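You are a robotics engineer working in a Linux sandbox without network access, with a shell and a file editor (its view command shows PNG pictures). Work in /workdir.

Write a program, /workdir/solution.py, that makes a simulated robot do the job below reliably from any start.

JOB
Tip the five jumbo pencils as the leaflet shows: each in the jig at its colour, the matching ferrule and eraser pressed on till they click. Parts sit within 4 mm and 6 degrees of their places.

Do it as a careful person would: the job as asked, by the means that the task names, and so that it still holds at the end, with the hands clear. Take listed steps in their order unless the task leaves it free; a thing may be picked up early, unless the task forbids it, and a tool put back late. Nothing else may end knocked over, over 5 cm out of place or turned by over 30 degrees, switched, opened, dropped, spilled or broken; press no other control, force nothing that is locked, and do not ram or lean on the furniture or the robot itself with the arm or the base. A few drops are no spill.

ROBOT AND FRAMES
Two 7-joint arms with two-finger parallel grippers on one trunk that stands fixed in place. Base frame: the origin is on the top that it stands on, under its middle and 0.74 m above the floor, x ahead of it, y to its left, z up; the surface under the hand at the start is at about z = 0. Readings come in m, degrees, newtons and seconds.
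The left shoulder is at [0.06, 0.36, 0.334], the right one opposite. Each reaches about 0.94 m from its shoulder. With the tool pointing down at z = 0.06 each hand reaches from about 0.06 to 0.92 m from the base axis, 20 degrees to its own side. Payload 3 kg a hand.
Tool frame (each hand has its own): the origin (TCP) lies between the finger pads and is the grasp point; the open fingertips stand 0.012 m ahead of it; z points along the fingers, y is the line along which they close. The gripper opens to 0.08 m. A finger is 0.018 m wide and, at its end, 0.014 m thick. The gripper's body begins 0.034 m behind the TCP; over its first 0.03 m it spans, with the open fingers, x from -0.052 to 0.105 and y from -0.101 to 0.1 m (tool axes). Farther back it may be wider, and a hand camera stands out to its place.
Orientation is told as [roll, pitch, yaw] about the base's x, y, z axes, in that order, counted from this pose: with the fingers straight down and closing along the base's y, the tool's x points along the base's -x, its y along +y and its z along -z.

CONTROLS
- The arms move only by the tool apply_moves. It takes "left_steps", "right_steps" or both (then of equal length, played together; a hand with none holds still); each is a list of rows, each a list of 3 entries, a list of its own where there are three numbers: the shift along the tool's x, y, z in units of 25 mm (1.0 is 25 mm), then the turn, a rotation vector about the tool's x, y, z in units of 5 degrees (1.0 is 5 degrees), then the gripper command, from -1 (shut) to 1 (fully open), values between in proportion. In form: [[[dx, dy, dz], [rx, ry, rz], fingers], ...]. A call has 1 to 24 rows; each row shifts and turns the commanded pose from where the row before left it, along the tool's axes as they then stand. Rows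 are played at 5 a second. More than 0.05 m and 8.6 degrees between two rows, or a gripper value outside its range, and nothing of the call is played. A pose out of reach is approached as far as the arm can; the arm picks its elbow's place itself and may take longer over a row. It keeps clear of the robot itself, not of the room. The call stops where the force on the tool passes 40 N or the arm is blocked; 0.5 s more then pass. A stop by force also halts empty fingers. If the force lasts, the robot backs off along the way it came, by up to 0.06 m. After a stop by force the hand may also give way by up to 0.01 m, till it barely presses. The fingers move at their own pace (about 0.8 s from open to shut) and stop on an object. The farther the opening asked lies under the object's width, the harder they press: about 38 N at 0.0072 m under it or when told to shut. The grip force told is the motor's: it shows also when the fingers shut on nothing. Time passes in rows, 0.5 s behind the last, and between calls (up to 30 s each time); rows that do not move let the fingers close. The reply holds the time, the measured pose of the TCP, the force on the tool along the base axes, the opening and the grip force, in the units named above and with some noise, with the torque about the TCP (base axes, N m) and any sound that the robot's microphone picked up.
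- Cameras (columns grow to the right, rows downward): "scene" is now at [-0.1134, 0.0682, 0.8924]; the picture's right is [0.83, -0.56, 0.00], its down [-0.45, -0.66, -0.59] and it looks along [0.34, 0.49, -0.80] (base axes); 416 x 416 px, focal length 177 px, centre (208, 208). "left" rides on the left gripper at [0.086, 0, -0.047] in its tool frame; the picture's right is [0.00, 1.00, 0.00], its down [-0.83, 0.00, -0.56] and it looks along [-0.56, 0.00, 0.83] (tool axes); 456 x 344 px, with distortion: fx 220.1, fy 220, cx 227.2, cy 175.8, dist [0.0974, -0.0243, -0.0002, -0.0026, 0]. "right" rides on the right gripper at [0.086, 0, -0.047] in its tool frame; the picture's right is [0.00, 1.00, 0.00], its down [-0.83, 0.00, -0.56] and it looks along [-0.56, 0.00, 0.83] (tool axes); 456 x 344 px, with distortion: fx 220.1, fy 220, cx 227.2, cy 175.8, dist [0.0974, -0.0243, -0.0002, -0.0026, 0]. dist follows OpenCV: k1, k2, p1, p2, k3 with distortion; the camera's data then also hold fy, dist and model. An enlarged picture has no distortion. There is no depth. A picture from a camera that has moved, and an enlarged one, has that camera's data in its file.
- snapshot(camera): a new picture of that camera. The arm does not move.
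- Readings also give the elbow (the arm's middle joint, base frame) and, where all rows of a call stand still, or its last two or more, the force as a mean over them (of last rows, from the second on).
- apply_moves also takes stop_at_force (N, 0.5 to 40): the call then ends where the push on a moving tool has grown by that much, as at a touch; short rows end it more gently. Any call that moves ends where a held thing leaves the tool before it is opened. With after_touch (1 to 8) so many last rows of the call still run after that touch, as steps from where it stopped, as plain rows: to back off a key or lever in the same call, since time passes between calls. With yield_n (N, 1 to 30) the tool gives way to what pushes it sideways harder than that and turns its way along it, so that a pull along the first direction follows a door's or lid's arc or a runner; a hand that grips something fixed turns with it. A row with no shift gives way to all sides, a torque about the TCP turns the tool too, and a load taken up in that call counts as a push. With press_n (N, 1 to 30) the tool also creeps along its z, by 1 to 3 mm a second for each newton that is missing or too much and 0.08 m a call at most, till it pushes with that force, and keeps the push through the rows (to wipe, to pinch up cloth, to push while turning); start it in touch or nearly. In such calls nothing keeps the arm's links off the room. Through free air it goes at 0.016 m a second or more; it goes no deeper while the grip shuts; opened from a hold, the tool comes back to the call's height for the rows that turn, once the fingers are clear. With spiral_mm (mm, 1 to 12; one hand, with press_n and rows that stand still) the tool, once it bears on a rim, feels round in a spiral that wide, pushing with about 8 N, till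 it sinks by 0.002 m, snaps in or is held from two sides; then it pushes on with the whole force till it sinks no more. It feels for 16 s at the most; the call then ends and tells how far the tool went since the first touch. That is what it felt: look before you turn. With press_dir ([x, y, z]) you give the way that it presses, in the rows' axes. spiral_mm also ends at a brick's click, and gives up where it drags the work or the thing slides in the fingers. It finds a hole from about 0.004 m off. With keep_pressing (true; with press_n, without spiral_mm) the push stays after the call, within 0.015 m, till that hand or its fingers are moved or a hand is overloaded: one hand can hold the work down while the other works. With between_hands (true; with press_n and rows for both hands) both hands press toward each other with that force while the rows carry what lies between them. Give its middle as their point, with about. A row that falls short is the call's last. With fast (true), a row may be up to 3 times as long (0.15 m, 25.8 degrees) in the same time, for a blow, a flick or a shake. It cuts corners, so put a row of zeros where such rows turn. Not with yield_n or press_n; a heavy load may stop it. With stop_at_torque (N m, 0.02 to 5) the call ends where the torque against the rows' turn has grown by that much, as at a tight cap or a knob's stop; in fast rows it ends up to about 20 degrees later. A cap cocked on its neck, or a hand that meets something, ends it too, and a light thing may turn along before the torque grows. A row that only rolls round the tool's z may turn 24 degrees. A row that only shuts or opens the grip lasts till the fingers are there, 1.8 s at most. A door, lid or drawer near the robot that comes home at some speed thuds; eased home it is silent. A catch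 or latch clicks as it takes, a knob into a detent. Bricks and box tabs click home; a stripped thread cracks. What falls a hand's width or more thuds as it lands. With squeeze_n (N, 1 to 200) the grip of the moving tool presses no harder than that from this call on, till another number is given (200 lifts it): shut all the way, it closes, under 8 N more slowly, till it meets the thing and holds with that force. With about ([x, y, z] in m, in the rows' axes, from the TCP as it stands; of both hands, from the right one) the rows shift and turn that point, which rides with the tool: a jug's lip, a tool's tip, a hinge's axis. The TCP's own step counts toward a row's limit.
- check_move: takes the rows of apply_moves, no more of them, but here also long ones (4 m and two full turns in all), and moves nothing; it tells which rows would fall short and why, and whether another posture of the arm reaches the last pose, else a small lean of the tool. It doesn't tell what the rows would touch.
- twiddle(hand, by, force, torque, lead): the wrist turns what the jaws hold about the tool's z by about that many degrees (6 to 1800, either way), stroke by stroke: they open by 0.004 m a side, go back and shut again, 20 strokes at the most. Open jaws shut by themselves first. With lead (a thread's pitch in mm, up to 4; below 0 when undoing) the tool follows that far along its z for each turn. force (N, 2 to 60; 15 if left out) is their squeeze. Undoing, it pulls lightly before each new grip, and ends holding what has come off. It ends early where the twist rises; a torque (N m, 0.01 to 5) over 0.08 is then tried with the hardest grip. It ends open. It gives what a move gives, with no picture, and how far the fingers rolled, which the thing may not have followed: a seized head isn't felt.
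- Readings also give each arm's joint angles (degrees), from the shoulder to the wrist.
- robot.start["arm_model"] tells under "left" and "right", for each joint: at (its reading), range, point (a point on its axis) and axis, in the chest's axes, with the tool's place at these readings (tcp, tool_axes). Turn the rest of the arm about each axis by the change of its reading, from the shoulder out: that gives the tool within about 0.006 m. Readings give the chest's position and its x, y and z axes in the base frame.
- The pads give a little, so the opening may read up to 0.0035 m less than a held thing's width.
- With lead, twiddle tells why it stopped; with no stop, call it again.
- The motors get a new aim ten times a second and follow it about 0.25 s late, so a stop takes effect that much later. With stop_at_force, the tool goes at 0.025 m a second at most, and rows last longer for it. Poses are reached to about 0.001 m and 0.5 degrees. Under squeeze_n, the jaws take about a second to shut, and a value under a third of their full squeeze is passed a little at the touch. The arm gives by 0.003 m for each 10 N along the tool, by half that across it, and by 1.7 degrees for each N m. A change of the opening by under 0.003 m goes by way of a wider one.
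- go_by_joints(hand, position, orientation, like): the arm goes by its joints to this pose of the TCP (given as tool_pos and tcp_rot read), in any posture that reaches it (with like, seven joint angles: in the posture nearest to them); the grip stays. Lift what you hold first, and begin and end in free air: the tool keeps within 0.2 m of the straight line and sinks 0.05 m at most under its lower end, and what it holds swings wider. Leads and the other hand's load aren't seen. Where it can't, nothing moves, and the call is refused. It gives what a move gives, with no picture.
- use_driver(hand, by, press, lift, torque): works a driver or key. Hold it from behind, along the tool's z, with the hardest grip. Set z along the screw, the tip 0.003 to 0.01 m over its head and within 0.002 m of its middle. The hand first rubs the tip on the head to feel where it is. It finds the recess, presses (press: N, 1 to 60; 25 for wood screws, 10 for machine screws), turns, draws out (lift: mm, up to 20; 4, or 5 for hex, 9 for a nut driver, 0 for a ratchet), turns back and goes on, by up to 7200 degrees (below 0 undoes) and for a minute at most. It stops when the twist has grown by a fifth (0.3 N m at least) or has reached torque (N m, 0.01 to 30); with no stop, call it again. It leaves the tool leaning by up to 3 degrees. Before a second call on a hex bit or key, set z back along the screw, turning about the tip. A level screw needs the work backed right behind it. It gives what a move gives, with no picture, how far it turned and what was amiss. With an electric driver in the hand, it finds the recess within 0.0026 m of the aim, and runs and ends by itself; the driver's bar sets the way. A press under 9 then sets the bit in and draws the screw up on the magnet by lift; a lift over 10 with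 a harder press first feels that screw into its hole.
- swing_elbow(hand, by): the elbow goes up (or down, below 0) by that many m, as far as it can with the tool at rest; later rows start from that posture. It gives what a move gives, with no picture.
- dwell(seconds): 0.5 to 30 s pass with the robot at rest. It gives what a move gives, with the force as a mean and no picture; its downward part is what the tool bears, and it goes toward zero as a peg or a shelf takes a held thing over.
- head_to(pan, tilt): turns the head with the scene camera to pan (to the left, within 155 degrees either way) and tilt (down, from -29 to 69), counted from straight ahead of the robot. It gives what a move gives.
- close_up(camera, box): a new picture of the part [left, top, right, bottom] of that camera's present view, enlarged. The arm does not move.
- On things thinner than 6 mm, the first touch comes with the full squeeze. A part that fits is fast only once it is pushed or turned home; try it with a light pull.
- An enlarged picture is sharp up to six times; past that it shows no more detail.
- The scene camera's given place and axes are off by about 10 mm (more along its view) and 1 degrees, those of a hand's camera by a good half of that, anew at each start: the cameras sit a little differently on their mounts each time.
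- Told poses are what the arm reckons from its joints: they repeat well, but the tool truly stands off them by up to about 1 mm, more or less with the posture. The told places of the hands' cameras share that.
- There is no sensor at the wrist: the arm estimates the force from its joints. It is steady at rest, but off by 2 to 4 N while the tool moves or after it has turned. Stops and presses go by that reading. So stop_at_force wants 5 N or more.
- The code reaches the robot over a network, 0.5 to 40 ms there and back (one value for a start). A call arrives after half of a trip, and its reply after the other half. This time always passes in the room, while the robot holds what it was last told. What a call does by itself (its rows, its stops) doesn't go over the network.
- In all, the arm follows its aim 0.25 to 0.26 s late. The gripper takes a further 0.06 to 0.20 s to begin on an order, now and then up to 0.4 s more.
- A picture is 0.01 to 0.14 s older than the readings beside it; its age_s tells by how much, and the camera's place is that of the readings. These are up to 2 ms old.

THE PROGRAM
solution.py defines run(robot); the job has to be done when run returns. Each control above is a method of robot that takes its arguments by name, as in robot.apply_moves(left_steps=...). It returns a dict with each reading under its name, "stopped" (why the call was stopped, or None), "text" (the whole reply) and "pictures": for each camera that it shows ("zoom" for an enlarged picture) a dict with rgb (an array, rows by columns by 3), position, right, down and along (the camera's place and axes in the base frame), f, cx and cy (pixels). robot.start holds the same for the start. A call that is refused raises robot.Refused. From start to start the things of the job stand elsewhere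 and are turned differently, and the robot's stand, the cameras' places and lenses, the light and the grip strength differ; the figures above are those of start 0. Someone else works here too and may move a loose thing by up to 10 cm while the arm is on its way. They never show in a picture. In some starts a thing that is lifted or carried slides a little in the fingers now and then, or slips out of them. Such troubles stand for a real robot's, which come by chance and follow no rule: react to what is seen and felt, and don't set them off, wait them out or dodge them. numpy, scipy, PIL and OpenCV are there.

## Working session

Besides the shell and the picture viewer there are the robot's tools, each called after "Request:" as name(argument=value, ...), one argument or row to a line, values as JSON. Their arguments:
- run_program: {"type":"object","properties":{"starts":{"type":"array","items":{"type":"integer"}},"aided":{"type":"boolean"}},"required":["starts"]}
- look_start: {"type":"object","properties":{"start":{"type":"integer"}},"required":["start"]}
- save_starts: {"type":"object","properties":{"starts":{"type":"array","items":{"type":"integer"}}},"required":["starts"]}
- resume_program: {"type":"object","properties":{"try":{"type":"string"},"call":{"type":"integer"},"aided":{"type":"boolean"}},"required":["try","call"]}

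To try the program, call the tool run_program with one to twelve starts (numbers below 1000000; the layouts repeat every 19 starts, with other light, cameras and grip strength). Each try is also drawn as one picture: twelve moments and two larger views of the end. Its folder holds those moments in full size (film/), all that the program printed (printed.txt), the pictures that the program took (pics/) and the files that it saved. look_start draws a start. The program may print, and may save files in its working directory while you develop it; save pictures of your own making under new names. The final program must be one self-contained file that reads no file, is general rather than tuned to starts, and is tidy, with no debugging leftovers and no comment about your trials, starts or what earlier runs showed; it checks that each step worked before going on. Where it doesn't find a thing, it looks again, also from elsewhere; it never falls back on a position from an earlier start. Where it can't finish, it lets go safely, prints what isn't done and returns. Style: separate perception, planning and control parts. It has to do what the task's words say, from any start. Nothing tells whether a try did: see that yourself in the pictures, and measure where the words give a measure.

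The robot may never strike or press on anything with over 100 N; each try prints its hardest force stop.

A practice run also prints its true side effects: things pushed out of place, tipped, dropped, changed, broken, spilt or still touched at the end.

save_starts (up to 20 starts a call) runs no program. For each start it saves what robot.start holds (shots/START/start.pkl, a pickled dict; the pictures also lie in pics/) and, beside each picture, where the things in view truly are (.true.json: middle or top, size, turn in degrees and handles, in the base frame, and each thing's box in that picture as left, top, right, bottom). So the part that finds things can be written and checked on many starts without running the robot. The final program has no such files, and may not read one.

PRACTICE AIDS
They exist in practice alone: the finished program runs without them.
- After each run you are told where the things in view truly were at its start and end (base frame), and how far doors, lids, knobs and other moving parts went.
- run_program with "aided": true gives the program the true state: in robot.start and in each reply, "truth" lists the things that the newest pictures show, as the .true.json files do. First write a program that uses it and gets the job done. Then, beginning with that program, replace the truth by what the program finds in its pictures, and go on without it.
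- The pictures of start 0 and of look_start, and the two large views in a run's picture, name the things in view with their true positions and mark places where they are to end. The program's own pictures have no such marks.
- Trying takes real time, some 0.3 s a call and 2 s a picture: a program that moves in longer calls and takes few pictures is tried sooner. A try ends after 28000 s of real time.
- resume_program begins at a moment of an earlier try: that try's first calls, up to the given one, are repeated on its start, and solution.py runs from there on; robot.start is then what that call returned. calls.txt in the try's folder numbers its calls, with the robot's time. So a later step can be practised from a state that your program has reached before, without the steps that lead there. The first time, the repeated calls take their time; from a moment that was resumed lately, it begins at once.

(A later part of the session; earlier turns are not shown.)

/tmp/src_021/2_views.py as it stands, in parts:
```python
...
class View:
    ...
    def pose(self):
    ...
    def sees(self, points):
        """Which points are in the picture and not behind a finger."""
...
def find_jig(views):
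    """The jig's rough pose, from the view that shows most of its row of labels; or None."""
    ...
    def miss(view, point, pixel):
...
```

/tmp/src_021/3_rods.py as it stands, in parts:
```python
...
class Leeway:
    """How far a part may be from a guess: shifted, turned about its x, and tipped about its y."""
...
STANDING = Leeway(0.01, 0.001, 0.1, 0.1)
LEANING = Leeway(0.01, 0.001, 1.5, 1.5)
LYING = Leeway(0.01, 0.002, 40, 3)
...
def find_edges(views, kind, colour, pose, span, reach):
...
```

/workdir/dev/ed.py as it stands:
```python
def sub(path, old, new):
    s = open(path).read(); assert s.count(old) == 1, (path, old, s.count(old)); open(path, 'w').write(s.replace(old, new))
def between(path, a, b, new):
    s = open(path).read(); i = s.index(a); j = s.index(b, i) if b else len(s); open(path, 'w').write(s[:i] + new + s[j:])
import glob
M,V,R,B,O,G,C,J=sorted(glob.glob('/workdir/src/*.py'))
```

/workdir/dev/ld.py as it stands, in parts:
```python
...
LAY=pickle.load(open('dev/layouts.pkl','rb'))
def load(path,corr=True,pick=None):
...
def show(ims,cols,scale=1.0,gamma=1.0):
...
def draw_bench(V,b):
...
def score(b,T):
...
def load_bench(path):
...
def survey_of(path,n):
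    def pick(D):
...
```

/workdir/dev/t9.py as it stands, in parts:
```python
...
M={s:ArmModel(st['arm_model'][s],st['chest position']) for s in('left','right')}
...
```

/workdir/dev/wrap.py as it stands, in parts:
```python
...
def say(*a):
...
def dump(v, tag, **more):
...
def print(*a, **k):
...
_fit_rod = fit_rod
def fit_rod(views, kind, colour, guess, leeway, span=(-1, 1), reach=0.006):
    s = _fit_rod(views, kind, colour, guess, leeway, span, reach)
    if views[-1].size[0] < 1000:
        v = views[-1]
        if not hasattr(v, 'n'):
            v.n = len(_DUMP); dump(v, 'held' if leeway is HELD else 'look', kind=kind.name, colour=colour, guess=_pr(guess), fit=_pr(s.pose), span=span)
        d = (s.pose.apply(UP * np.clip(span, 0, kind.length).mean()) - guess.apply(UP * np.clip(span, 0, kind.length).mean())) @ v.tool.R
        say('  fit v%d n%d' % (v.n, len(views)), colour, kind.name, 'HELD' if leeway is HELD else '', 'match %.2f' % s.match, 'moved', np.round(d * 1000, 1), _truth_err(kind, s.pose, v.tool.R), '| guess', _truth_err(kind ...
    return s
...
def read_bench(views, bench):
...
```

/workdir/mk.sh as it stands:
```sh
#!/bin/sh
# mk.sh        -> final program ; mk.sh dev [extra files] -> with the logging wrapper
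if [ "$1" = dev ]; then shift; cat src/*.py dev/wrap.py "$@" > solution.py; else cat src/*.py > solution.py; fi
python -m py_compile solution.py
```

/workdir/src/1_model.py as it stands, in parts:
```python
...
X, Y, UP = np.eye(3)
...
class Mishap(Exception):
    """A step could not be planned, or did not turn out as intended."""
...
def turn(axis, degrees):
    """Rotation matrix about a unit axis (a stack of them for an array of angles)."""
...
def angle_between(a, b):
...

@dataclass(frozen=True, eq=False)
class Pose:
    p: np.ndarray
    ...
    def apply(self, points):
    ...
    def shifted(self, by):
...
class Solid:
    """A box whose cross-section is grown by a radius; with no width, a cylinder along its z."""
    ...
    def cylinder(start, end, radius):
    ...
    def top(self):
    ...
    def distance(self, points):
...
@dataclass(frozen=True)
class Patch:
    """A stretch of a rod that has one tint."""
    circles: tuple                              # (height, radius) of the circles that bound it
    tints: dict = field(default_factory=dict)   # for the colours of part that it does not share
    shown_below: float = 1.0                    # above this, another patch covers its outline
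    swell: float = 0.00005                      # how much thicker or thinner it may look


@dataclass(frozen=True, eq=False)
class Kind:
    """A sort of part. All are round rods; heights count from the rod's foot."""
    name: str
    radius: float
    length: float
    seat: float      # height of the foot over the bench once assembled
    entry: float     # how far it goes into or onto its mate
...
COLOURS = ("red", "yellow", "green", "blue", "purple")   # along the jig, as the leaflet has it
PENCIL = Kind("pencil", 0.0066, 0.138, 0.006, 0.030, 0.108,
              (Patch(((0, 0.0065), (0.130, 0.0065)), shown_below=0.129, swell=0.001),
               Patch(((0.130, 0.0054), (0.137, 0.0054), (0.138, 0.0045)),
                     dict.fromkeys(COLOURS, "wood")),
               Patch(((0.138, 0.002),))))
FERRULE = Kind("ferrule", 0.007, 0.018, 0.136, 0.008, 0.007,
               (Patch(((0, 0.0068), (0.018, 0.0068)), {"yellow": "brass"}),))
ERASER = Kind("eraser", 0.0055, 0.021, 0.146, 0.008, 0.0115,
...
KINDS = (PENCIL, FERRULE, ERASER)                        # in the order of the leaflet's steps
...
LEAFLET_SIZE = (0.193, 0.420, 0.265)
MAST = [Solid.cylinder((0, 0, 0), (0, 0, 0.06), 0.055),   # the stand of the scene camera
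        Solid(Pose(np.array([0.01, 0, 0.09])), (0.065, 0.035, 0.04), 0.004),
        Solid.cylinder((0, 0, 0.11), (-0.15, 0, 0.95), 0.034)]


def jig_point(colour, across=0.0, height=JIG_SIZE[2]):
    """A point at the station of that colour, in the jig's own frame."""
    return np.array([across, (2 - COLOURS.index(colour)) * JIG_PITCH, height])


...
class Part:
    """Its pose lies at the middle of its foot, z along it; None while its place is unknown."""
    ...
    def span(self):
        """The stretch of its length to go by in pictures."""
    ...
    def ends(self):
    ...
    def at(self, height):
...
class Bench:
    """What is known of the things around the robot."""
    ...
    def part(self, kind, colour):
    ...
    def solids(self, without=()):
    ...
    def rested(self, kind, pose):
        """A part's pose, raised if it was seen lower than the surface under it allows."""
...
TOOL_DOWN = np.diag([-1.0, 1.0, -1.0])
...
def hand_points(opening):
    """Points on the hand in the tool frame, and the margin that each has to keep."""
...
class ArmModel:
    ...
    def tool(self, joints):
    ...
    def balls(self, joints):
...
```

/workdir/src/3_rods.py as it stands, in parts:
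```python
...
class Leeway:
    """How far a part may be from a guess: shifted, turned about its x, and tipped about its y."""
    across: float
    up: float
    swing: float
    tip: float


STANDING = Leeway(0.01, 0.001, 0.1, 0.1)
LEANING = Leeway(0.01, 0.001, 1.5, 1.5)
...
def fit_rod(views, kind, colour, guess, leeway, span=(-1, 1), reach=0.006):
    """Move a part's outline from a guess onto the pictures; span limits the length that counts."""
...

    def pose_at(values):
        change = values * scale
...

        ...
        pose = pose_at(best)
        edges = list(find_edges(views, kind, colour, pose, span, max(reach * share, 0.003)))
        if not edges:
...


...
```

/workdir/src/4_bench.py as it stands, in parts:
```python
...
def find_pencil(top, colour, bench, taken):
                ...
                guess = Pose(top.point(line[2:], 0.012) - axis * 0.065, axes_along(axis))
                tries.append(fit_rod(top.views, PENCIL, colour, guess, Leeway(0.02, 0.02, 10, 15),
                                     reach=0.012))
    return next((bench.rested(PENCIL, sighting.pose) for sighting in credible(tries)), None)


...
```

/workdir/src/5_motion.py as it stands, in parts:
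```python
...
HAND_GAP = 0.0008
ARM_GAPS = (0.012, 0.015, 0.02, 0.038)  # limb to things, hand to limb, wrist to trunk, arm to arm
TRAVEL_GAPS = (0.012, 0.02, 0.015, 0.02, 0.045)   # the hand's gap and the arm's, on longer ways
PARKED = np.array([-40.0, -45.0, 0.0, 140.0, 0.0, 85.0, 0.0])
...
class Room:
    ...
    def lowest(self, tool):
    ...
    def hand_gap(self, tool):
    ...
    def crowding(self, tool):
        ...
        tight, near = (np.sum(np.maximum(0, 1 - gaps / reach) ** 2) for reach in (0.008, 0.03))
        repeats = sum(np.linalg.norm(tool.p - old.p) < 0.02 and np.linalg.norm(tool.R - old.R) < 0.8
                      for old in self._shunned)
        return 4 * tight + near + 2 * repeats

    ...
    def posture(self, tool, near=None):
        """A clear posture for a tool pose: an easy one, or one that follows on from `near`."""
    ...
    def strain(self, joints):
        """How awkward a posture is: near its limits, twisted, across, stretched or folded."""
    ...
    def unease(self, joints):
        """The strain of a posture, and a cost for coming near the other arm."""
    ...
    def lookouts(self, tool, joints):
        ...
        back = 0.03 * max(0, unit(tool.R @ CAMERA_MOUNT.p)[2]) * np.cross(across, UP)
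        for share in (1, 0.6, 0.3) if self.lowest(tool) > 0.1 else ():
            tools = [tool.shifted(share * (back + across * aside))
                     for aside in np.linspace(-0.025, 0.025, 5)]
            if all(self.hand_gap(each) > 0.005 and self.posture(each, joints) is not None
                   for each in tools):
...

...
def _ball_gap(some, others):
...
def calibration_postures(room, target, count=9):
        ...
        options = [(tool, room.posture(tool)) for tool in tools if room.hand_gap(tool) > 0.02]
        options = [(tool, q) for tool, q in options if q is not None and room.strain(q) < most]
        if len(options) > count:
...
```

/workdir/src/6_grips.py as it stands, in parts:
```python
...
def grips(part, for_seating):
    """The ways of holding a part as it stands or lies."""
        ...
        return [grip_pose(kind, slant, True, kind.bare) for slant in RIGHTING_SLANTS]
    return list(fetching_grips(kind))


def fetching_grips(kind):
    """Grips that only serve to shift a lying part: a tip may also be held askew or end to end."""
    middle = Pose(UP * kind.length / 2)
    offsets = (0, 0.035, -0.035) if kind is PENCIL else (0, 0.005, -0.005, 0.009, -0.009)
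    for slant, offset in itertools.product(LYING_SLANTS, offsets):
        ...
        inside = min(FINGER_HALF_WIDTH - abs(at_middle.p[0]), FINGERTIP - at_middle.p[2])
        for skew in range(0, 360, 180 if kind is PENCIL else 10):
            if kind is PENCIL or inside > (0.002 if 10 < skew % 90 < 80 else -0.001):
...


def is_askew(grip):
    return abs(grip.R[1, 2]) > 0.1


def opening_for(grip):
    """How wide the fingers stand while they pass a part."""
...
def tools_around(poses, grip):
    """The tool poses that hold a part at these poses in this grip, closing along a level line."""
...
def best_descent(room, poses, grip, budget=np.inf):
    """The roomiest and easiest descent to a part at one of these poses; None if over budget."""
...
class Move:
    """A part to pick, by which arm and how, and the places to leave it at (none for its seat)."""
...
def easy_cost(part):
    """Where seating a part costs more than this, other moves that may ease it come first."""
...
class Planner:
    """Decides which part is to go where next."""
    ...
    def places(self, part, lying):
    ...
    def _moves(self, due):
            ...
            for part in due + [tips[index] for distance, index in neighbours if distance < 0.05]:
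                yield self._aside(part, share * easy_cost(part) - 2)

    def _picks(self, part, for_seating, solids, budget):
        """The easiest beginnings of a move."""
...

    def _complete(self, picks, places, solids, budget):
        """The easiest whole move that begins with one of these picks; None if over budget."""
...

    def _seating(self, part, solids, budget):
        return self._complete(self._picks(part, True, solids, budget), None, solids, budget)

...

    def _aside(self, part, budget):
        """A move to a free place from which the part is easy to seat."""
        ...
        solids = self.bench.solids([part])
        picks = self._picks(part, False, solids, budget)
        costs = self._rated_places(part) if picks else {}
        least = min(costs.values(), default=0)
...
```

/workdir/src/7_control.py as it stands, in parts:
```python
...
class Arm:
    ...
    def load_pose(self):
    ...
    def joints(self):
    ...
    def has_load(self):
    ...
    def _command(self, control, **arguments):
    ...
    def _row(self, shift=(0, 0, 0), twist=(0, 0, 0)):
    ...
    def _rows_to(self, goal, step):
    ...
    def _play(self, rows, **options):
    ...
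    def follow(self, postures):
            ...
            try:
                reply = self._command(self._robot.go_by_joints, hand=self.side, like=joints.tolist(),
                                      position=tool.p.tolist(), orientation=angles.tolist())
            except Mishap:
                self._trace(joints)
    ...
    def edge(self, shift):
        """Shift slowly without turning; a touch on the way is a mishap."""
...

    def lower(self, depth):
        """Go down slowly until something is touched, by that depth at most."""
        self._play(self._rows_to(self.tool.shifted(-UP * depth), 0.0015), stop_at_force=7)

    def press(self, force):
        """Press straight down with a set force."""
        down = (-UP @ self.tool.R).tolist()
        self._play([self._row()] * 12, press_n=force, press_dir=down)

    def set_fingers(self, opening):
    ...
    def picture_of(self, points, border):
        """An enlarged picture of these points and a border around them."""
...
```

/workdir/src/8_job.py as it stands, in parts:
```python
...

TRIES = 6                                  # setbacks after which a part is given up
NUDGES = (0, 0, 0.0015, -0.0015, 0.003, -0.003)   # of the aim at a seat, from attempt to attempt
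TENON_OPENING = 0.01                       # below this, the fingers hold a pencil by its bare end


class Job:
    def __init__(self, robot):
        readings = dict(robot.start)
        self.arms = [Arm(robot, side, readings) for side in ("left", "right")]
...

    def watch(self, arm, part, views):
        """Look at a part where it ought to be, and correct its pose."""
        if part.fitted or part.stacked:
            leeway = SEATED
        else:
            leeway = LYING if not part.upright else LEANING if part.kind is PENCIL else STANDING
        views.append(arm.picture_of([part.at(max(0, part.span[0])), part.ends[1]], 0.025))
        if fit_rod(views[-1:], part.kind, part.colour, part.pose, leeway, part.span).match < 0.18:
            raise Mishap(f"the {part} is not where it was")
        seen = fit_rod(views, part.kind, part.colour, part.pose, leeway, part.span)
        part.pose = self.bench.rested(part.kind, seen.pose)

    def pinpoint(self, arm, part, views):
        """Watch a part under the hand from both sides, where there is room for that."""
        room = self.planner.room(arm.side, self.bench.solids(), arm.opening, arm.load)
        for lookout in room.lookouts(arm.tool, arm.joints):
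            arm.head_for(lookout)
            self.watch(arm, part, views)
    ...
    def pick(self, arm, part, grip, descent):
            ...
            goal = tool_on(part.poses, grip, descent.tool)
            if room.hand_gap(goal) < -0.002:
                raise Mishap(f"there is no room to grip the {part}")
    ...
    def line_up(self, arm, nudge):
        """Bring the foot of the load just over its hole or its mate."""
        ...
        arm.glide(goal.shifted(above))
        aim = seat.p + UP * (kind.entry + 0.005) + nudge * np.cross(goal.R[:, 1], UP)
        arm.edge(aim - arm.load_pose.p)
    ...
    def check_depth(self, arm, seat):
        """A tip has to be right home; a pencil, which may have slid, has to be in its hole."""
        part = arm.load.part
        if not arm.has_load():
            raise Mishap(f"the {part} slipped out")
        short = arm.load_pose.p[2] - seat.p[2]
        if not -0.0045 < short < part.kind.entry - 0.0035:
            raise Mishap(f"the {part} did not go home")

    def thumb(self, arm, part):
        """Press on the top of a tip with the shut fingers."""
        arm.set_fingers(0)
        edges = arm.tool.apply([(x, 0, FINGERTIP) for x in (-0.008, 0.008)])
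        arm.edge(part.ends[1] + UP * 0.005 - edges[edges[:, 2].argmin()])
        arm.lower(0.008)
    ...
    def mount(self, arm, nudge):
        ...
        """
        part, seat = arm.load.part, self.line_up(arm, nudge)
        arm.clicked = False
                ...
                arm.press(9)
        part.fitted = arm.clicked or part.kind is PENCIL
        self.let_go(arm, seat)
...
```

```bash
cd /workdir && rm -rf /tmp/src_022 && cp -r src /tmp/src_022 && python - <<'EOF'
exec(open('dev/ed.py').read())
# --- models
between(M,'class Patch:','@dataclass(frozen=True, eq=False)\nclass Kind','''class Patch:
    """A stretch of a rod that has one tint."""
    circles: tuple             # (height, radius) of the circles that bound it
    finish: str = "paint"
    shown_below: float = 1.0   # above this, another patch covers its outline
    swell: float = 0.00005     # how much thicker or thinner it may look

    def tint(self, colour, height):
        """Close to the bench, which it mirrors, yellow metal looks as dull as brass."""
        if self.finish == "metal" and colour == "yellow" and height < 0.05:
            return "brass"
        return "wood" if self.finish == "wood" else colour


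''')
sub(M,'''(0.138, 0.0045)),
                     dict.fromkeys(COLOURS, "wood")),''','''(0.138, 0.0045)), "wood"),''')
sub(M,'{"yellow": "brass"}','"metal"')
between(M,'MAST = ','\n\ndef jig_point','''MAST = [Solid.cylinder((0, 0, 0), (0, 0, 0.065), 0.062),   # the stand of the scene camera
        Solid(Pose(np.array([0.01, 0, 0.09])), (0.065, 0.035, 0.046), 0.011),
        Solid.cylinder((0, 0, 0.11), (-0.15, 0, 0.95), 0.038)]
''')
# --- perception
sub(R,'''    tip: float

''','''    tip: float
    reach: float = 0.006   # how far from the guessed outline an edge is looked for

''')
sub(R,'HELD = ','MATE = Leeway(0.0015, 0.0007, 0.3, 0.3, reach=0.0035)\nHELD = ')
sub(R,'span=(-1, 1), reach=0.006):','span=(-1, 1)):')
sub(R,'''        edges = list(find_edges(views, kind, colour, pose, span, max(reach * share, 0.003)))''','''        edges = list(find_edges(views, kind, colour, pose, span, max(leeway.reach * share, 0.003)))''')
sub(B,'''fit_rod(top.views, PENCIL, colour, guess, Leeway(0.02, 0.02, 10, 15),
                                     reach=0.012))''','''fit_rod(top.views, PENCIL, colour, guess,
                                     Leeway(0.02, 0.02, 10, 15, reach=0.012)))''')
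sub('dev/wrap.py','span=(-1, 1), reach=0.006):\n    s = _fit_rod(views, kind, colour, guess, leeway, span, reach)','span=(-1, 1)):\n    s = _fit_rod(views, kind, colour, guess, leeway, span)')
# --- planning
sub(O,'''        repeats = sum(np.linalg.norm(tool.p - old.p) < 0.02 and np.linalg.norm(tool.R - old.R) < 0.8
                      for old in self._shunned)
        return 4 * tight + near + 2 * repeats''','''        likeness = sum(max(0, 1 - np.linalg.norm(tool.R - old.R) / 1.2) for old in self._shunned
                       if np.linalg.norm(tool.p - old.p) < 0.02)
        return 4 * tight + near + 3.5 * likeness''')
between(O,'        for share in (1, 0.6, 0.3) if','            if all(self.hand_gap','''        shares = (1, 0.7) if self.lowest(tool) > 0.1 else ()
        for share, rise in itertools.product(shares, (0, 0.015, 0.03)):
            tools = [tool.shifted(share * (back + across * aside) + UP * rise)
                     for aside in np.linspace(-0.025, 0.025, 5)]
''')
sub(G,'''    offsets = (0, 0.035, -0.035) if kind is PENCIL else (0, 0.005, -0.005, 0.009, -0.009)''','''    offsets = np.linspace(-0.054, 0.054, 7) if kind is PENCIL else (0, 0.005, -0.005, 0.009, -0.009)''')
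sub(G,'''                yield self._aside(part, share * easy_cost(part) - 2)
''','''                yield self._aside(part, share * easy_cost(part) - 2)
        yield from (self._aside(part, np.inf, tight=True) for part in due)
''')
sub(G,'def _aside(self, part, budget):','def _aside(self, part, budget, tight=False):')
sub(G,'''        picks = self._picks(part, False, solids, budget)
        costs''','''        if tight:
            picks = self._picks(part, off_centre(grips(part, False)), pared(solids), budget)
        else:
            picks = self._picks(part, grips(part, False), solids, budget)
        costs''')
between(G,'    def _picks(','    def _complete','''    def _picks(self, part, choices, solids, budget, spread=3):
        """The easiest beginnings of a move, with one of these grips."""
        picks = []
        for side, grip in itertools.product(self.models, choices):
            room, doubt = self.room(side, solids, opening_for(grip)), 3 * is_askew(grip)
            if descent := best_descent(room, part.poses, grip, budget - doubt):
                picks.append(Move(part, side, grip, descent, descent.cost + doubt))
                budget = min(budget, picks[-1].cost + spread)
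        return sorted(picks, key=lambda pick: pick.cost)[:14]

''')
sub(G,'''        return self._complete(self._picks(part, True, solids, budget), None, solids, budget)''','''        picks = self._picks(part, grips(part, True), solids, budget, spread=np.inf)
        return self._complete(picks, None, solids, budget)''')
sub(G,'''def is_askew(grip):''','''def off_centre(choices):
    """These grips, also with the part nearer to one open finger, which then pushes it over."""
    return [grip.shifted(Y * aside) for grip in choices for aside in (0, 0.0035, -0.0035)]


def pared(solids):
    """The solids with no more margin round them than a careful move needs."""
    return [replace(solid, radius=solid.radius - 0.0045 * (solid.top > 0.1 and solid not in MAST))
            for solid in solids]


def is_askew(grip):''')
# --- control
sub(C,'''    def lower(self, depth):
        """Go down slowly until something is touched, by that depth at most."""
        self._play(self._rows_to(self.tool.shifted(-UP * depth), 0.0015), stop_at_force=7)

    def press(self, force):
        """Press straight down with a set force."""
        down = (-UP @ self.tool.R).tolist()
        self._play([self._row()] * 12, press_n=force, press_dir=down)
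''','''    def lower(self, depth, aside=0.0):
        """Shift aside, then go down slowly until something is touched, by that depth at most."""
        self._play([row for shift in (aside, -UP * depth)
                    for row in self._rows_to(self.tool.shifted(shift), 0.0015)], stop_at_force=7)

    def press(self, force, **options):
        """Press straight down with a set force."""
        down = (-UP @ self.tool.R).tolist()
        self._play([self._row()] * 12, press_n=force, press_dir=down, **options)
''')
sub(C,'''                reply = self._command(self._robot.go_by_joints, hand=self.side, like=joints.tolist(),
                                      position=tool.p.tolist(), orientation=angles.tolist())''','''                reply = self._command(self._robot.go_by_joints, hand=self.side,
                                      position=tool.p.tolist(), orientation=angles.tolist(),
                                      like=joints.tolist())''')
# --- job
between(J,'TRIES = ','\n\nclass Job','''TRIES = 6              # setbacks after which a part is given up
TENON_OPENING = 0.01   # below this, the fingers hold a pencil by its bare end
NUDGES = (0, 0, 0.0015, -0.0015, 0.003, -0.003)   # of the aim at a seat, from attempt to attempt
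''')
between(J,'    def watch(','    def pinpoint','''    def watch(self, arm, part, views):
        """Look at a part where it ought to be, if that is in view, and correct its pose."""
        if part.fitted or part.stacked:
            leeway = MATE
        else:
            leeway = LYING if not part.upright else LEANING if part.kind is PENCIL else STANDING
        spine = np.linspace(part.at(max(0, part.span[0])), part.ends[1], 5)
        view = arm.picture_of(spine, 0.025)
        if view.sees(spine).mean() < 0.5:
            return
        if fit_rod([view], part.kind, part.colour, part.pose, leeway, part.span).match < 0.18:
            raise Mishap(f"the {part} is not where it was")
        views.append(view)
        seen = fit_rod(views, part.kind, part.colour, part.pose, leeway, part.span)
        part.pose = self.bench.rested(part.kind, seen.pose)

''')
sub(J,'''            if room.hand_gap(goal) < -0.002:''','''            if room.hand_gap(goal) < min(0, room.hand_gap(descent.tool)) - 0.002:''')
between(J,'''        aim = seat.p + UP * (kind.entry''','    def thumb','''        aim = seat.p + nudge * np.cross(goal.R[:, 1], UP)
        arm.edge(aim + UP * (kind.entry + 0.005) - arm.load_pose.p)
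        return seat, aim

    def is_home(self, arm, seat):
        """A tip has to be right home; a pencil, which may have slid, has to be in its hole."""
        if not arm.has_load():
            raise Mishap(f"the {arm.load.part} slipped out")
        short = arm.load_pose.p[2] - seat.p[2]
        return arm.clicked or -0.0045 < short < arm.load.part.kind.entry - 0.0035

''')
between(J,'''        part, seat = arm.load.part, self.line_up''','        part.fitted = arm.clicked or','''        part = arm.load.part
        seat, aim = self.line_up(arm, nudge)
        arm.clicked = False
        rest = aim - arm.load_pose.p
        arm.lower(0.001 - rest[2], aside=rest * (1, 1, 0))
        if not self.is_home(arm, seat):
            arm.press(8, spiral_mm=4)
        if not self.is_home(arm, seat):
            raise Mishap(f"the {part} did not go home")
        if not arm.clicked and part.kind is not PENCIL:
            arm.press(9)
''')
open('dev/miss.py','w').write('''

# ---- practice only: aim badly on purpose, to exercise the search for the seat
_line_up = Job.line_up; _MS = {'r': np.random.default_rng(), 'seen': set()}
def _lu(self, arm, nudge):
    seat, aim = _line_up(self, arm, nudge)
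    if arm.load.part not in _MS['seen'] and _MS['r'].random() < 0.6:
        e = turn(UP, _MS['r'].uniform(0, 360)) @ X * _MS['r'].uniform(0.0018, 0.0035); aim = aim + e
        say('MISS', arm.load.part, np.round(e * 1000, 1), 'pitch', round(angle_between(arm.tool.R[:, 2], -UP)))
    _MS['seen'].add(arm.load.part)
    return seat, aim
Job.line_up = _lu
''')
EOF
./mk.sh dev dev/miss.py; grep -n "poses\[:1\]\|reach=" src/*.py dev/ld.py; timeout 550 python dev/t8.py runs/022_start58/bench2.pkl runs/022_start59/bench2.pkl runs/022_start62/bench5.pkl runs/022_start70/bench6.pkl
```

```text
src/3_rods.py:19:MATE = Leeway(0.0015, 0.0007, 0.3, 0.3, reach=0.0035)
src/4_bench.py:132:                                     Leeway(0.02, 0.02, 10, 15, reach=0.012)))
src/5_motion.py:28:    def gaps(self, points, margins=0.0, reach=0.03):
src/6_grips.py:130:        low, high = (obstacles.gaps((spot + UP * height)[None], reach=0.17).min(initial=0.17)
runs/022_start58/bench2.pkl 44s FAIL there is no way to grip the purple pencil, rf:L -40/25 5.4, yf:L -80/12 1.9, gf:L 110/12 2.0, bf:L 180/0 2.3, pf:L -110/0 4.6, re:R 140/-12 2.0, ye:L 60/42 4.1, ye:L 120/-48 5.9->ASIDE[0.45 0.47], ye:L 60/42 4.1, ge:L -100/-25 4.1, be:R 0/12 1.6, pe:L -100/-12 2.6
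runs/022_start59/bench2.pkl 61s gp:R 0/12 0.5, bp:R 150/-12 1.9, pp:R 20/12 1.1, yp:L -30/48 6.4, rf:L 50/25 3.0, yf:R 180/-12 2.3, gf:L -130/0 5.5, pf:L -20/-12 3.6, FAIL there is no way to grip the blue ferrule, re:L -40/25 2.2, ye:R -30/0 2.6, ge:R 50/38 6.2, be:R 180/-25 4.1, pe:R 80/12 2.0
runs/022_start62/bench5.pkl 57s gf:R -128/-18 8.2, gf:L 120/-42 5.2->ASIDE[0.38 0.44], gf:L -60/35 4.3, bf:L 0/38 3.4->ASIDE[0.38 0.45], bf:L 0/25 2.1, pf:L 14/-12 8.3->ASIDE[0.39 0.45]askew, pf:L -30/35 4.6, pf:L 100/-42 5.4->ASIDE[0.38 0.44], pf:L -60/35 4.6, re:L 36/48 3.9, re:L 120/-42 5.6->ASIDE[0.4  0.46], re:L 90/35 5.4, ye:L -120/0 2.0, ge:L -130/12 2.6, be:R -170/-12 1.6, pe:R 80/48 5.6
runs/022_start70/bench6.pkl 28s ge:R 100/0 1.7, be:L 120/-12 2.3, pe:L -140/0 3.3, FAIL there is no way to grip the yellow eraser
```

```bash
cd /workdir && cat > dev/t20.py <<'EOF'
exec(open('dev/t9.py').read().split("if __name__")[0])
import re
# smallest gaps (per ball of the other arm / mast) that the robot has really gone to
best={}
for f in sorted(glob.glob('runs/019*/o.txt')+glob.glob('runs/02*/o.txt')):
    seen=set()
    for l in open(f):
        m=re.match(r'\s+#(\d+) \w+ ([lr]) .*? q (\[[^]]*\])',l)
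        if not m or m.group(3) in seen: continue
        seen.add(m.group(3))
        side='left' if m.group(2)=='l' else 'right'; q=np.array(eval(m.group(3)),float); o=M['right' if side=='left' else 'left']
        t=M[side].tool(q)
        if t.p[0]>0.36: continue
        pts,mg=hand_points(0.026); W=t.apply(pts); c,r=M[side].balls(q); oc,orr=o.balls(PARKED)
        G={'hand-o%d'%k:(np.linalg.norm(W-oc[k],axis=1)-mg).min()-orr[k] for k in range(11)}
        G.update({'limb-o%d'%k:(np.linalg.norm(c[9:]-oc[k],axis=1)-r[9:]).min()-orr[k] for k in range(11)})
        G.update({'hand-m%d'%k:(MAST[k].distance(W)-mg).min() for k in range(3)}); G.update({'limb-m%d'%k:(MAST[k].distance(c[9:])-r[9:]).min() for k in range(3)})
        G['wrist-trunk']=_ball_gap((c[-10:],r[-10:]),(c[:9],r[:9])); G['hand-trunk']=_ball_gap((W,mg),(c[:9],r[:9]))
        for k,g in G.items():
            if g<best.get(k,(0.04,))[0]: best[k]=(round(g,3),f[5:-6],m.group(1))
print(sorted(best.items()))
EOF
python dev/t20.py | sed 's/np.float64//g'
```

```text
[('hand-m0', ((0.007), '022_start70', '1379')), ('hand-m1', ((-0.008), '022_start62', '1108')), ('hand-m2', ((-0.001), '022_start59', '801')), ('hand-o1', ((0.034), '022_start60', '864')), ('hand-o4', ((0.039), '021_start40', '967')), ('hand-o5', ((0.018), '021_start40', '161')), ('hand-o7', ((0.034), '021_start40', '970')), ('hand-o9', ((0.031), '021_start38', '159')), ('hand-trunk', ((0.015), '021_start38', '213')), ('limb-m1', ((0.001), '022_start70', '1379')), ('limb-m2', ((0.008), '022_start70', '922')), ('limb-o5', ((0.032), '021_start40', '324')), ('limb-o7', ((0.032), '021_start40', '967')), ('wrist-trunk', ((0.031), '021_start46', '721'))]
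```

```bash
cd /workdir && python - <<'EOF'
exec(open('dev/ed.py').read())
between(M,'MAST = ','\n\ndef jig_point','''MAST = [Solid.cylinder((0, 0, 0), (0, 0, 0.06), 0.055),   # the stand of the scene camera
        Solid(Pose(np.array([0.01, 0, 0.09])), (0.065, 0.035, 0.04), 0.004),
        Solid.cylinder((0, 0, 0.11), (-0.15, 0, 0.95), 0.034)]
''')
sub(O,'(0.012, 0.015, 0.02, 0.038)  #','(0.012, 0.015, 0.03, 0.03)   #')
sub(O,'(0.012, 0.02, 0.015, 0.02, 0.045)','(0.012, 0.02, 0.015, 0.03, 0.045)')
sub(O,'room.strain(q) < most','room.unease(q) < most')
sub(G,'''    return list(fetching_grips(kind))''','''    return list(fetching_grips(kind, 360 // len(part.poses)))''')
sub(G,'def fetching_grips(kind):','def fetching_grips(kind, most_skew):')
sub(G,'range(0, 360, 180 if kind is PENCIL else 10)','range(0, most_skew, 180 if kind is PENCIL else 10)')
EOF
python dev/t18.py "[(0.304,0.471),(0.304,0.37)]"; python dev/t9.py 022_start58:2:pp; timeout 550 python dev/t8.py runs/022_start59/bench2.pkl
```

```text
[0.3  0.47] ['left 9 max 1.4 0s', 'right 9 max 2.4 0s']
[0.3  0.37] ['left 9 max 1.3 0s', 'right 9 max 3.0 1s']
[ 0.3662 -0.0748  0.0066] [-0.05 -1.   -0.  ] near: [('jig', 0.035, 0.036), ('jig', 0.047, 0.009), ('yellow ferrule', 0.045, 0.018)]
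  jig -0.5 [-0.011 -0.039 -0.022] [  0.   0. -93.] 
  jig -0.5 [-0.011 -0.039 -0.022] [  0.   0. -93.] 
  jig -0.6 [-0.01  -0.034 -0.012] [  0.  12. -93.] 
  jig -0.6 [ 0.01   0.034 -0.012] [  0. -12.  87.] 
  jig -0.7 [ 0.004 -0.039 -0.022] [  0.  42. -93.] 
  jig -1.6 [-0.011 -0.039 -0.022] [  0.  12. -93.] 
  jig -1.6 [ 0.011  0.039 -0.022] [  0. -12.  87.] 
  jig -1.6 [-0.011 -0.039 -0.022] [  0.  12. -93.] 
runs/022_start59/bench2.pkl 50s gp:R 0/12 0.5, bp:R 140/-12 1.8, pp:R 20/12 1.1, yp:L -30/48 6.4, rf:L 50/25 3.0, yf:R 180/-12 2.3, gf:L -130/0 5.5, pf:L -20/-12 3.6, bf:L -90/-25 8.4, re:L -40/25 2.2, ye:R -30/0 2.6, ge:L 30/25 6.4, be:R 180/-25 4.1, pe:R 80/12 2.0
```

```bash
cd /workdir && cat > /tmp/a.py <<'EOF'
exec(open('dev/t9.py').read().split("if __name__")[0])
b=load_bench('runs/022_start58/bench2.pkl'); p=b.part(PENCIL,'purple'); P=Planner(b,M)
S=b.solids([p]); names=['mast']*3+['wall']*4+['jig']*2+['leaf']*len(b.leaflets)+['tray']*len(b.trays)+['clutter']*len(b.clutter)+[str(q) for q in b.parts if q.pose is not None and q is not p]
S=pared(S); o=[]
for g in off_centre(grips(p,False)):
    for t in tools_around(p.poses,g):
        if t.R[2,2]>0: continue
        pts,mg=hand_points(0.026); W=t.apply(pts); D=np.array([(s.distance(W)-mg).min() for s in S]); k=np.argsort(D)[:3]
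        o.append((D.min(),[(names[i],round(D[i]*1000,1)) for i in k],t))
for d,n,t in sorted(o,key=lambda x:-x[0])[:6]: print(n,t.p.round(3),Rotation.from_matrix(t.R@TOOL_DOWN).as_euler('xyz',degrees=True).round(),[P.room(s,S).posture(t) is not None for s in M])
pk=P._picks(p,off_centre(grips(p,False)),S,np.inf); print([round(m.cost,1) for m in pk]); print(len(P.places(p,True)))
EOF
python /tmp/a.py | sed 's/np.float64//g'
```

```text
[('jig', (-0.1)), ('yellow ferrule', (11.5)), ('jig', (21.6))] [ 0.369 -0.094  0.015] [  0.  12. -93.] [False, False]
[('jig', (-0.1)), ('purple ferrule', (10.3)), ('yellow ferrule', (11.5))] [ 0.369 -0.094  0.015] [  0. -12.  87.] [False, False]
[('jig', (-0.5)), ('blue pencil', (-0.3)), ('green pencil', (10.1))] [ 0.37  -0.074  0.014] [ 0. -0. 87.] [False, False]
[('jig', (-0.5)), ('blue pencil', (6.8)), ('jig', (19.0))] [ 0.366 -0.075  0.014] [  0.   0. -93.] [False, False]
[('jig', (-0.5)), ('blue pencil', (6.5)), ('jig', (22.5))] [ 0.37  -0.075  0.014] [  0.   0. -93.] [False, False]
[('jig', (-0.5)), ('blue pencil', (-0.1)), ('yellow ferrule', (14.4))] [ 0.369 -0.092  0.014] [ 0. -0. 87.] [False, False]
[]
98
```

```bash
cd /workdir && python - <<'EOF'
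exec(open('dev/ed.py').read())
between(G,'def off_centre','def pared','''def off_centre(choices):
    """These grips, also shallower, and with the part nearer to one of the open fingers."""
    return [grip.shifted(Y * aside + UP * out) for grip in choices
            for aside in (0, 0.0035, -0.0035) for out in (0, 0.002)]


''')
EOF
timeout 550 python dev/t8.py runs/022_start58/bench2.pkl | cut -c1-200; ./mk.sh dev dev/miss.py
```

```text
runs/022_start58/bench2.pkl 44s pp:L -93/12 5.2->ASIDE[0.28 0.36], pp:L 30/27 3.3, rf:L -40/25 5.4, yf:L -80/12 1.9, gf:L 110/12 2.0, bf:L 180/0 2.3, pf:L -110/0 4.6, re:R 140/-12 2.0, ye:L 60/42 4.1,
```

Request:
run_program(
  starts=[63,64,66,67,68,69],
  aided=true,
)

```text
start 63: the program ran to its end; ended at 149 s after 233 calls; force stops 0; side effects: none; picture: runs/023_start63/film.png
truly, at the start (base frame, m): jumbo pencil middle [0.405, 0.278, 0.077], turned -116.0 degrees; jumbo pencil middle [0.443, 0.26, 0.077], turned -66.0 degrees; jumbo pencil middle [0.367, 0.296, 0.077], turned -16.0 degrees; leaflet middle [0.591, -0.054, 0.133], turned -81.0 degrees; jumbo pencil block middle [0.367, 0.296, 0.016], turned -116.0 degrees
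truly, at the end (base frame, m): jumbo pencil middle [0.405, 0.278, 0.077], turned -116.0 degrees; jumbo pencil middle [0.443, 0.26, 0.077], turned -66.0 degrees; jumbo pencil middle [0.367, 0.296, 0.077], turned -16.0 degrees; ferrule middle [0.434, 0.03, 0.009], turned 53.0 degrees; ferrule middle [0.367, 0.05, 0.009], turned -49.0 degrees; eraser plug middle [0.243, 0.122, 0.011], turned -7.0 degrees; eraser plug middle [0.191, 0.129, 0.011], turned -43.0 degrees; ferrule middle [0.382, -0.004, 0.009], turned -85.0 degrees; bell housing middle [0.4, -0.67, 0.034], turned -90.0 degrees
CRASH dges(views, kind, colour, pose, span, max(leeway.reach * share, 0.003)))
  File "solution.py", line 743, in find_edges
    view, patch.tints.get(colour, colour), pose.apply(points), normals, reach))
          ^^^^^^^^^^^
AttributeError: 'Patch' object has no attribute 'tints'. Did you mean: 'tint'?

start 64: the program ran to its end; ended at 157 s after 235 calls; force stops 0; side effects: none; picture: runs/023_start64/film.png
truly, at the start (base frame, m): jumbo pencil middle [0.319, 0.62, 0.077], turned -78.0 degrees; jumbo pencil middle [0.36, 0.629, 0.077], turned -28.0 degrees; jumbo pencil middle [0.236, 0.604, 0.077], turned -3.0 degrees; jumbo pencil middle [0.277, 0.612, 0.077], turned 22.0 degrees; eraser plug middle [0.49, 0.132, 0.011], turned 132.0 degrees; ferrule middle [0.388, 0.32, 0.009], turned 85.0 degrees; eraser plug middle [0.267, 0.331, 0.011], turned 5.0 degrees; eraser plug middle [0.558, 0.174, 0.011], turned 172.0 degrees; ferrule middle [0.343, 0.16, 0.017], turned -91.0 degrees; eraser plug middle [0.356, 0.232, 0.011], turned 121.0 degrees; leaflet middle [0.566, 0.419, 0.133], turned -94.0 degrees; rusty cutter middle [0.39, -0.08,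 0.021], turned -90.0 degrees; tip board middle [0.301, 0.139, 0.006], turned -91.0 degrees; jumbo pencil block middle [0.277, 0.612, 0.016], turned -78.0 degrees; leaflet middle [0.609, -0.22, 0.133], turned -90.0 degrees; new cutter middle [0.27, -0.08, 0.033], turned -90.0 degrees
truly, at the end (base frame, m): jumbo pencil middle [0.319, 0.62, 0.077], turned -78.0 degrees; jumbo pencil middle [0.36, 0.629, 0.077], turned -28.0 degrees; jumbo pencil middle [0.277, 0.612, 0.077], turned 22.0 degrees; ferrule middle [0.232, 0.336, 0.009], turned 158.0 degrees; eraser plug middle [0.49, 0.132, 0.011], turned 132.0 degrees; ferrule middle [0.388, 0.32, 0.009], turned 85.0 degrees; ferrule middle [0.212, 0.27, 0.009], turned -112.0 degrees; eraser plug middle [0.267, 0.331, 0.011], turned 5.0 degrees; ferrule middle [0.343, 0.16, 0.017], turned -91.0 degrees; eraser plug middle [0.356, 0.232, 0.011], turned 121.0 degrees; jumbo pencil block middle [0.277, 0.612, 0.016], turned -78.0 degrees
CRASH dges(views, kind, colour, pose, span, max(leeway.reach * share, 0.003)))
  File "solution.py", line 743, in find_edges
    view, patch.tints.get(colour, colour), pose.apply(points), normals, reach))
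          ^^^^^^^^^^^
AttributeError: 'Patch' object has no attribute 'tints'. Did you mean: 'tint'?

start 66: the program ran to its end; ended at 147 s after 232 calls; force stops 0; side effects: none; picture: runs/023_start66/film.png
truly, at the start (base frame, m): jumbo pencil middle [0.347, 0.177, 0.077], turned -119.0 degrees; jumbo pencil middle [0.236, 0.238, 0.077], turned -94.0 degrees; jumbo pencil middle [0.273, 0.218, 0.077], turned -44.0 degrees; jumbo pencil middle [0.31, 0.197, 0.077], turned -19.0 degrees; leaflet middle [0.596, -0.144, 0.133], turned -88.0 degrees; leaflet middle [0.609, -0.62, 0.133], turned -90.0 degrees; jumbo pencil block middle [0.31, 0.197, 0.016], turned -119.0 degrees; tip board middle [0.305, -0.255, 0.006], turned -90.0 degrees; cutter board middle [0.27, -0.45, 0.012], turned -90.0 degrees
truly, at the end (base frame, m): jumbo pencil middle [0.347, 0.177, 0.077], turned -119.0 degrees; jumbo pencil middle [0.236, 0.238, 0.077], turned -94.0 degrees; jumbo pencil middle [0.273, 0.218, 0.077], turned -44.0 degrees; jumbo pencil middle [0.31, 0.197, 0.077], turned -19.0 degrees; ferrule middle [0.374, -0.155, 0.009], turned 90.0 degrees; eraser plug middle [0.167, -0.021, 0.011], turned 157.0 degrees; ferrule middle [0.393, -0.098, 0.009], turned -100.0 degrees; eraser plug middle [0.094, -0.099, 0.011], turned 30.0 degrees; eraser plug middle [0.412, -0.052, 0.011], turned 120.0 degrees; eraser plug middle [0.361, -0.325, 0.011], turned -84.0 degrees; ferrule middle [0.439, -0.105, 0.009], turned -15.0 degrees; eraser plug middle [0.168, -0.165, 0.011], turned -77.0 degrees; new cutter middle [0.27, -0.48, 0.033], turned -90.0 degrees; new cutter middle [0.27, -0.42, 0.033], turned -90.0 degrees
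CRASH dges(views, kind, colour, pose, span, max(leeway.reach * share, 0.003)))
  File "solution.py", line 743, in find_edges
    view, patch.tints.get(colour, colour), pose.apply(points), normals, reach))
          ^^^^^^^^^^^
AttributeError: 'Patch' object has no attribute 'tints'. Did you mean: 'tint'?

start 67: the program ran to its end; ended at 156 s after 239 calls; force stops 0; side effects: none; picture: runs/023_start67/film.png
truly, at the start (base frame, m): jumbo pencil middle [0.244, 0.193, 0.077], turned 31.0 degrees; ferrule middle [0.334, -0.051, 0.009], turned 124.0 degrees; eraser plug middle [0.384, -0.178, 0.011], turned 160.0 degrees; leaflet middle [0.529, 0.014, 0.133], turned -92.0 degrees; tip board middle [0.262, -0.273, 0.006], turned -89.0 degrees; rusty cutter middle [0.34, -0.42, 0.021], turned -90.0 degrees; cutter board middle [0.22, -0.45, 0.012], turned -90.0 degrees
truly, at the end (base frame, m): jumbo pencil middle [0.244, 0.193, 0.077], turned 31.0 degrees; ferrule middle [0.195, -0.092, 0.009], turned 43.0 degrees; eraser plug middle [0.325, -0.015, 0.011], turned -102.0 degrees; ferrule middle [0.334, -0.051, 0.009], turned 124.0 degrees; eraser plug middle [0.195, -0.04, 0.011], turned -97.0 degrees; eraser plug middle [0.384, -0.178, 0.011], turned 160.0 degrees; ferrule middle [0.15, -0.044, 0.009], turned 83.0 degrees; new cutter middle [0.22, -0.48, 0.033], turned -90.0 degrees; rusty cutter middle [0.34, -0.48, 0.021], turned -90.0 degrees
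CRASH dges(views, kind, colour, pose, span, max(leeway.reach * share, 0.003)))
  File "solution.py", line 743, in find_edges
    view, patch.tints.get(colour, colour), pose.apply(points), normals, reach))
          ^^^^^^^^^^^
AttributeError: 'Patch' object has no attribute 'tints'. Did you mean: 'tint'?

start 68: the program ran to its end; ended at 145 s after 231 calls; force stops 0; side effects: none; picture: runs/023_start68/film.png
truly, at the start (base frame, m): jumbo pencil middle [0.33, 0.224, 0.077], turned -88.0 degrees; jumbo pencil middle [0.204, 0.22, 0.077], turned -63.0 degrees; jumbo pencil middle [0.372, 0.226, 0.077], turned -38.0 degrees; jumbo pencil middle [0.246, 0.221, 0.077], turned -13.0 degrees; jumbo pencil middle [0.288, 0.223, 0.077], turned 12.0 degrees; ferrule middle [0.492, -0.282, 0.009], turned 152.0 degrees; eraser plug middle [0.425, -0.131, 0.011], turned 130.0 degrees; eraser plug middle [0.427, 0.104, 0.011], turned -120.0 degrees; ferrule middle [0.461, -0.174, 0.009], turned 62.0 degrees; leaflet middle [0.603, -0.019, 0.133], turned -92.0 degrees; jumbo pencil block middle [0.288, 0.223, 0.016], turned -88.0 degrees; tip board middle [0.305, -0.205, 0.006], turned -90.0 degrees; rusty cutter middle [0.39, -0.43, 0.021], turned -90.0 degrees; leaflet middle [0.609, -0.57, 0.133], turned -90.0 degrees; cutter board middle [0.27, -0.4, 0.012], turned -90.0 degrees
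truly, at the end (base frame, m): jumbo pencil middle [0.33, 0.224, 0.077], turned -88.0 degrees; jumbo pencil middle [0.204, 0.22, 0.077], turned -63.0 degrees; jumbo pencil middle [0.372, 0.226, 0.077], turned -38.0 degrees; jumbo pencil middle [0.246, 0.221, 0.077], turned -13.0 degrees; jumbo pencil middle [0.288, 0.223, 0.077], turned 12.0 degrees; ferrule middle [0.492, -0.282, 0.009], turned 152.0 degrees; eraser plug middle [0.427, 0.104, 0.011], turned -120.0 degrees; eraser plug middle [0.366, 0.089, 0.011], turned -131.0 degrees; new cutter middle [0.27, -0.43, 0.033], turned -90.0 degrees
CRASH dges(views, kind, colour, pose, span, max(leeway.reach * share, 0.003)))
  File "solution.py", line 743, in find_edges
    view, patch.tints.get(colour, colour), pose.apply(points), normals, reach))
          ^^^^^^^^^^^
AttributeError: 'Patch' object has no attribute 'tints'. Did you mean: 'tint'?

start 69: the program ran to its end; ended at 155 s after 236 calls; force stops 0; side effects: none; picture: runs/023_start69/film.png
truly, at the start (base frame, m): jumbo pencil middle [0.397, 0.305, 0.077], turned -109.0 degrees; jumbo pencil middle [0.278, 0.346, 0.077], turned -84.0 degrees; jumbo pencil middle [0.436, 0.291, 0.077], turned -59.0 degrees; jumbo pencil middle [0.317, 0.332, 0.077], turned -34.0 degrees; jumbo pencil middle [0.357, 0.318, 0.077], turned -9.0 degrees; eraser plug middle [0.423, 0.202, 0.011], turned 154.0 degrees; ferrule middle [0.448, -0.125, 0.009], turned -57.0 degrees; ferrule middle [0.404, -0.002, 0.009], turned 156.0 degrees; eraser plug middle [0.4, -0.045, 0.011], turned -99.0 degrees; leaflet middle [0.606, 0.015, 0.133], turned -95.0 degrees; jumbo pencil block middle [0.357, 0.318, 0.016], turned -109.0 degrees; tip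 board middle [0.305, -0.155, 0.006], turned -90.0 degrees
truly, at the end (base frame, m): jumbo pencil middle [0.397, 0.305, 0.077], turned -109.0 degrees; jumbo pencil middle [0.278, 0.346, 0.077], turned -84.0 degrees; jumbo pencil middle [0.436, 0.291, 0.077], turned -59.0 degrees; jumbo pencil middle [0.317, 0.332, 0.077], turned -34.0 degrees; jumbo pencil middle [0.357, 0.318, 0.077], turned -9.0 degrees; eraser plug middle [0.423, 0.202, 0.011], turned 154.0 degrees; eraser plug middle [0.24, 0.047, 0.011], turned -111.0 degrees; ferrule middle [0.153, -0.002, 0.009], turned -157.0 degrees; ferrule middle [0.206, -0.058, 0.009], turned 13.0 degrees; eraser plug middle [0.153, 0.065, 0.011], turned 162.0 degrees; ferrule middle [0.404, -0.002, 0.009], turned 156.0 degrees; eraser plug middle [0.4, -0.045, 0.011], turned -99.0 degrees; bell housing middle [0.4, -0.67, 0.034], turned -90.0 degrees
CRASH dges(views, kind, colour, pose, span, max(leeway.reach * share, 0.003)))
  File "solution.py", line 743, in find_edges
    view, patch.tints.get(colour, colour), pose.apply(points), normals, reach))
          ^^^^^^^^^^^
AttributeError: 'Patch' object has no attribute 'tints'. Did you mean: 'tint'?
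```

```bash
cd /workdir && python - <<'EOF'
exec(open('dev/ed.py').read())
sub(R,'patch.tints.get(colour, colour)','patch.tint(colour, pose.p[2])')
EOF
cat > dev/t21.py <<'EOF'
# offline perception on the first survey of runs: t21.py RUN...
exec(open('dev/ld.py').read())
for r in sys.argv[1:]:
    V=survey_of('runs/'+r,1); s=int(r.split('start')[1]); b=Bench([Part(k,c) for k in KINDS for c in COLOURS],find_jig(V))
    read_bench(V,b); T=[t for v in V for t in v.d['truth'] or []]+list(LAY[s%19])
    print(r,b.jig.p.round(2),score(b,T).replace('/0',''),len(b.leaflets),len(b.trays),len(b.clutter),flush=True)
    sol=lambda S:[(s.pose.p,s.pose.R,s.half,s.radius) for s in S]; pr=lambda p:p and (p.p,p.R)
    pickle.dump(dict(jig=pr(b.jig),parts=[(pr(p.pose),p.fitted) for p in b.parts],leaflets=sol(b.leaflets),trays=sol(b.trays),clutter=sol(b.clutter)),open('dev/bench%d.pkl'%s,'wb'))
    cv2.imwrite('/tmp/b%d.png'%s,draw_bench(V,b))
EOF
(python dev/t21.py 023_start{63,64,66} & python dev/t21.py 023_start{67,68,69}; wait); rm -f pics/m.png; python -c "
exec(open('dev/ld.py').read())
show([cv2.imread('/tmp/b%d.png'%s) for s in (63,64,66,67,68,69)],2,1,0.7)"
```

```text
023_start63 [ 0.3   0.07 -0.  ] rp 2.4 yp 1.8 gp 2.4 bp 2.0 pp 2.0 rf 2.2 yf 2.6 gf 2.4 bf 2.3 pf 2.4 re 1.5 ye 2.1 ge 1.5 be 2.1 pe 1.7 4 2 6
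023_start67 [ 0.25 -0.03 -0.  ] rp 1.2 yp 1.8 gp 1.8 bp 1.2 pp 1.4 rf 0.9 yf 0.8 gf 1.6 bf 0.7 pf 1.0 re 1.0 ye 1.4 ge 0.8 be 1.1 pe 1.3 4 2 8
023_start68 [ 0.3   0.02 -0.  ] rp 1.4 yp 1.5 gp 1.6 bp 1.5 pp 1.6 rf 1.0 yf 1.1 gf 1.7 bf 1.2 pf 1.2 re 1.1 ye 0.9 ge 1.6 be 0.7 pe 1.5 4 2 8
023_start64 [ 0.3   0.37 -0.  ] rp 2.4 yp 1.9 gp 2.2 bp 1.7 pp 1.9 rf 1.3 yf 1.5 gf 2.0 bf 2.0 pf 2.0 re 1.6 ye 1.8 ge 2.2 be 2.1 pe 1.7 4 2 7
023_start66 [ 0.31 -0.03 -0.  ] rp 1.1 yp 1.6 gp 1.0 bp 1.2 pp 1.3 rf 0.7 yf 1.2 gf 1.4 bf 0.9 pf 1.5 re 1.0 ye 1.2 ge 0.9 be 0.8 pe 0.7 4 2 8
023_start69 [ 0.31  0.07 -0.  ] rp 0.8 yp 1.3 gp 1.3 bp 1.2 pp 0.8 rf 1.6 yf 1.3 gf 1.3 bf 1.1 pf 1.4 re 1.2 ye 1.0 ge 1.5 be 1.7 pe 1.1 4 2 7
```

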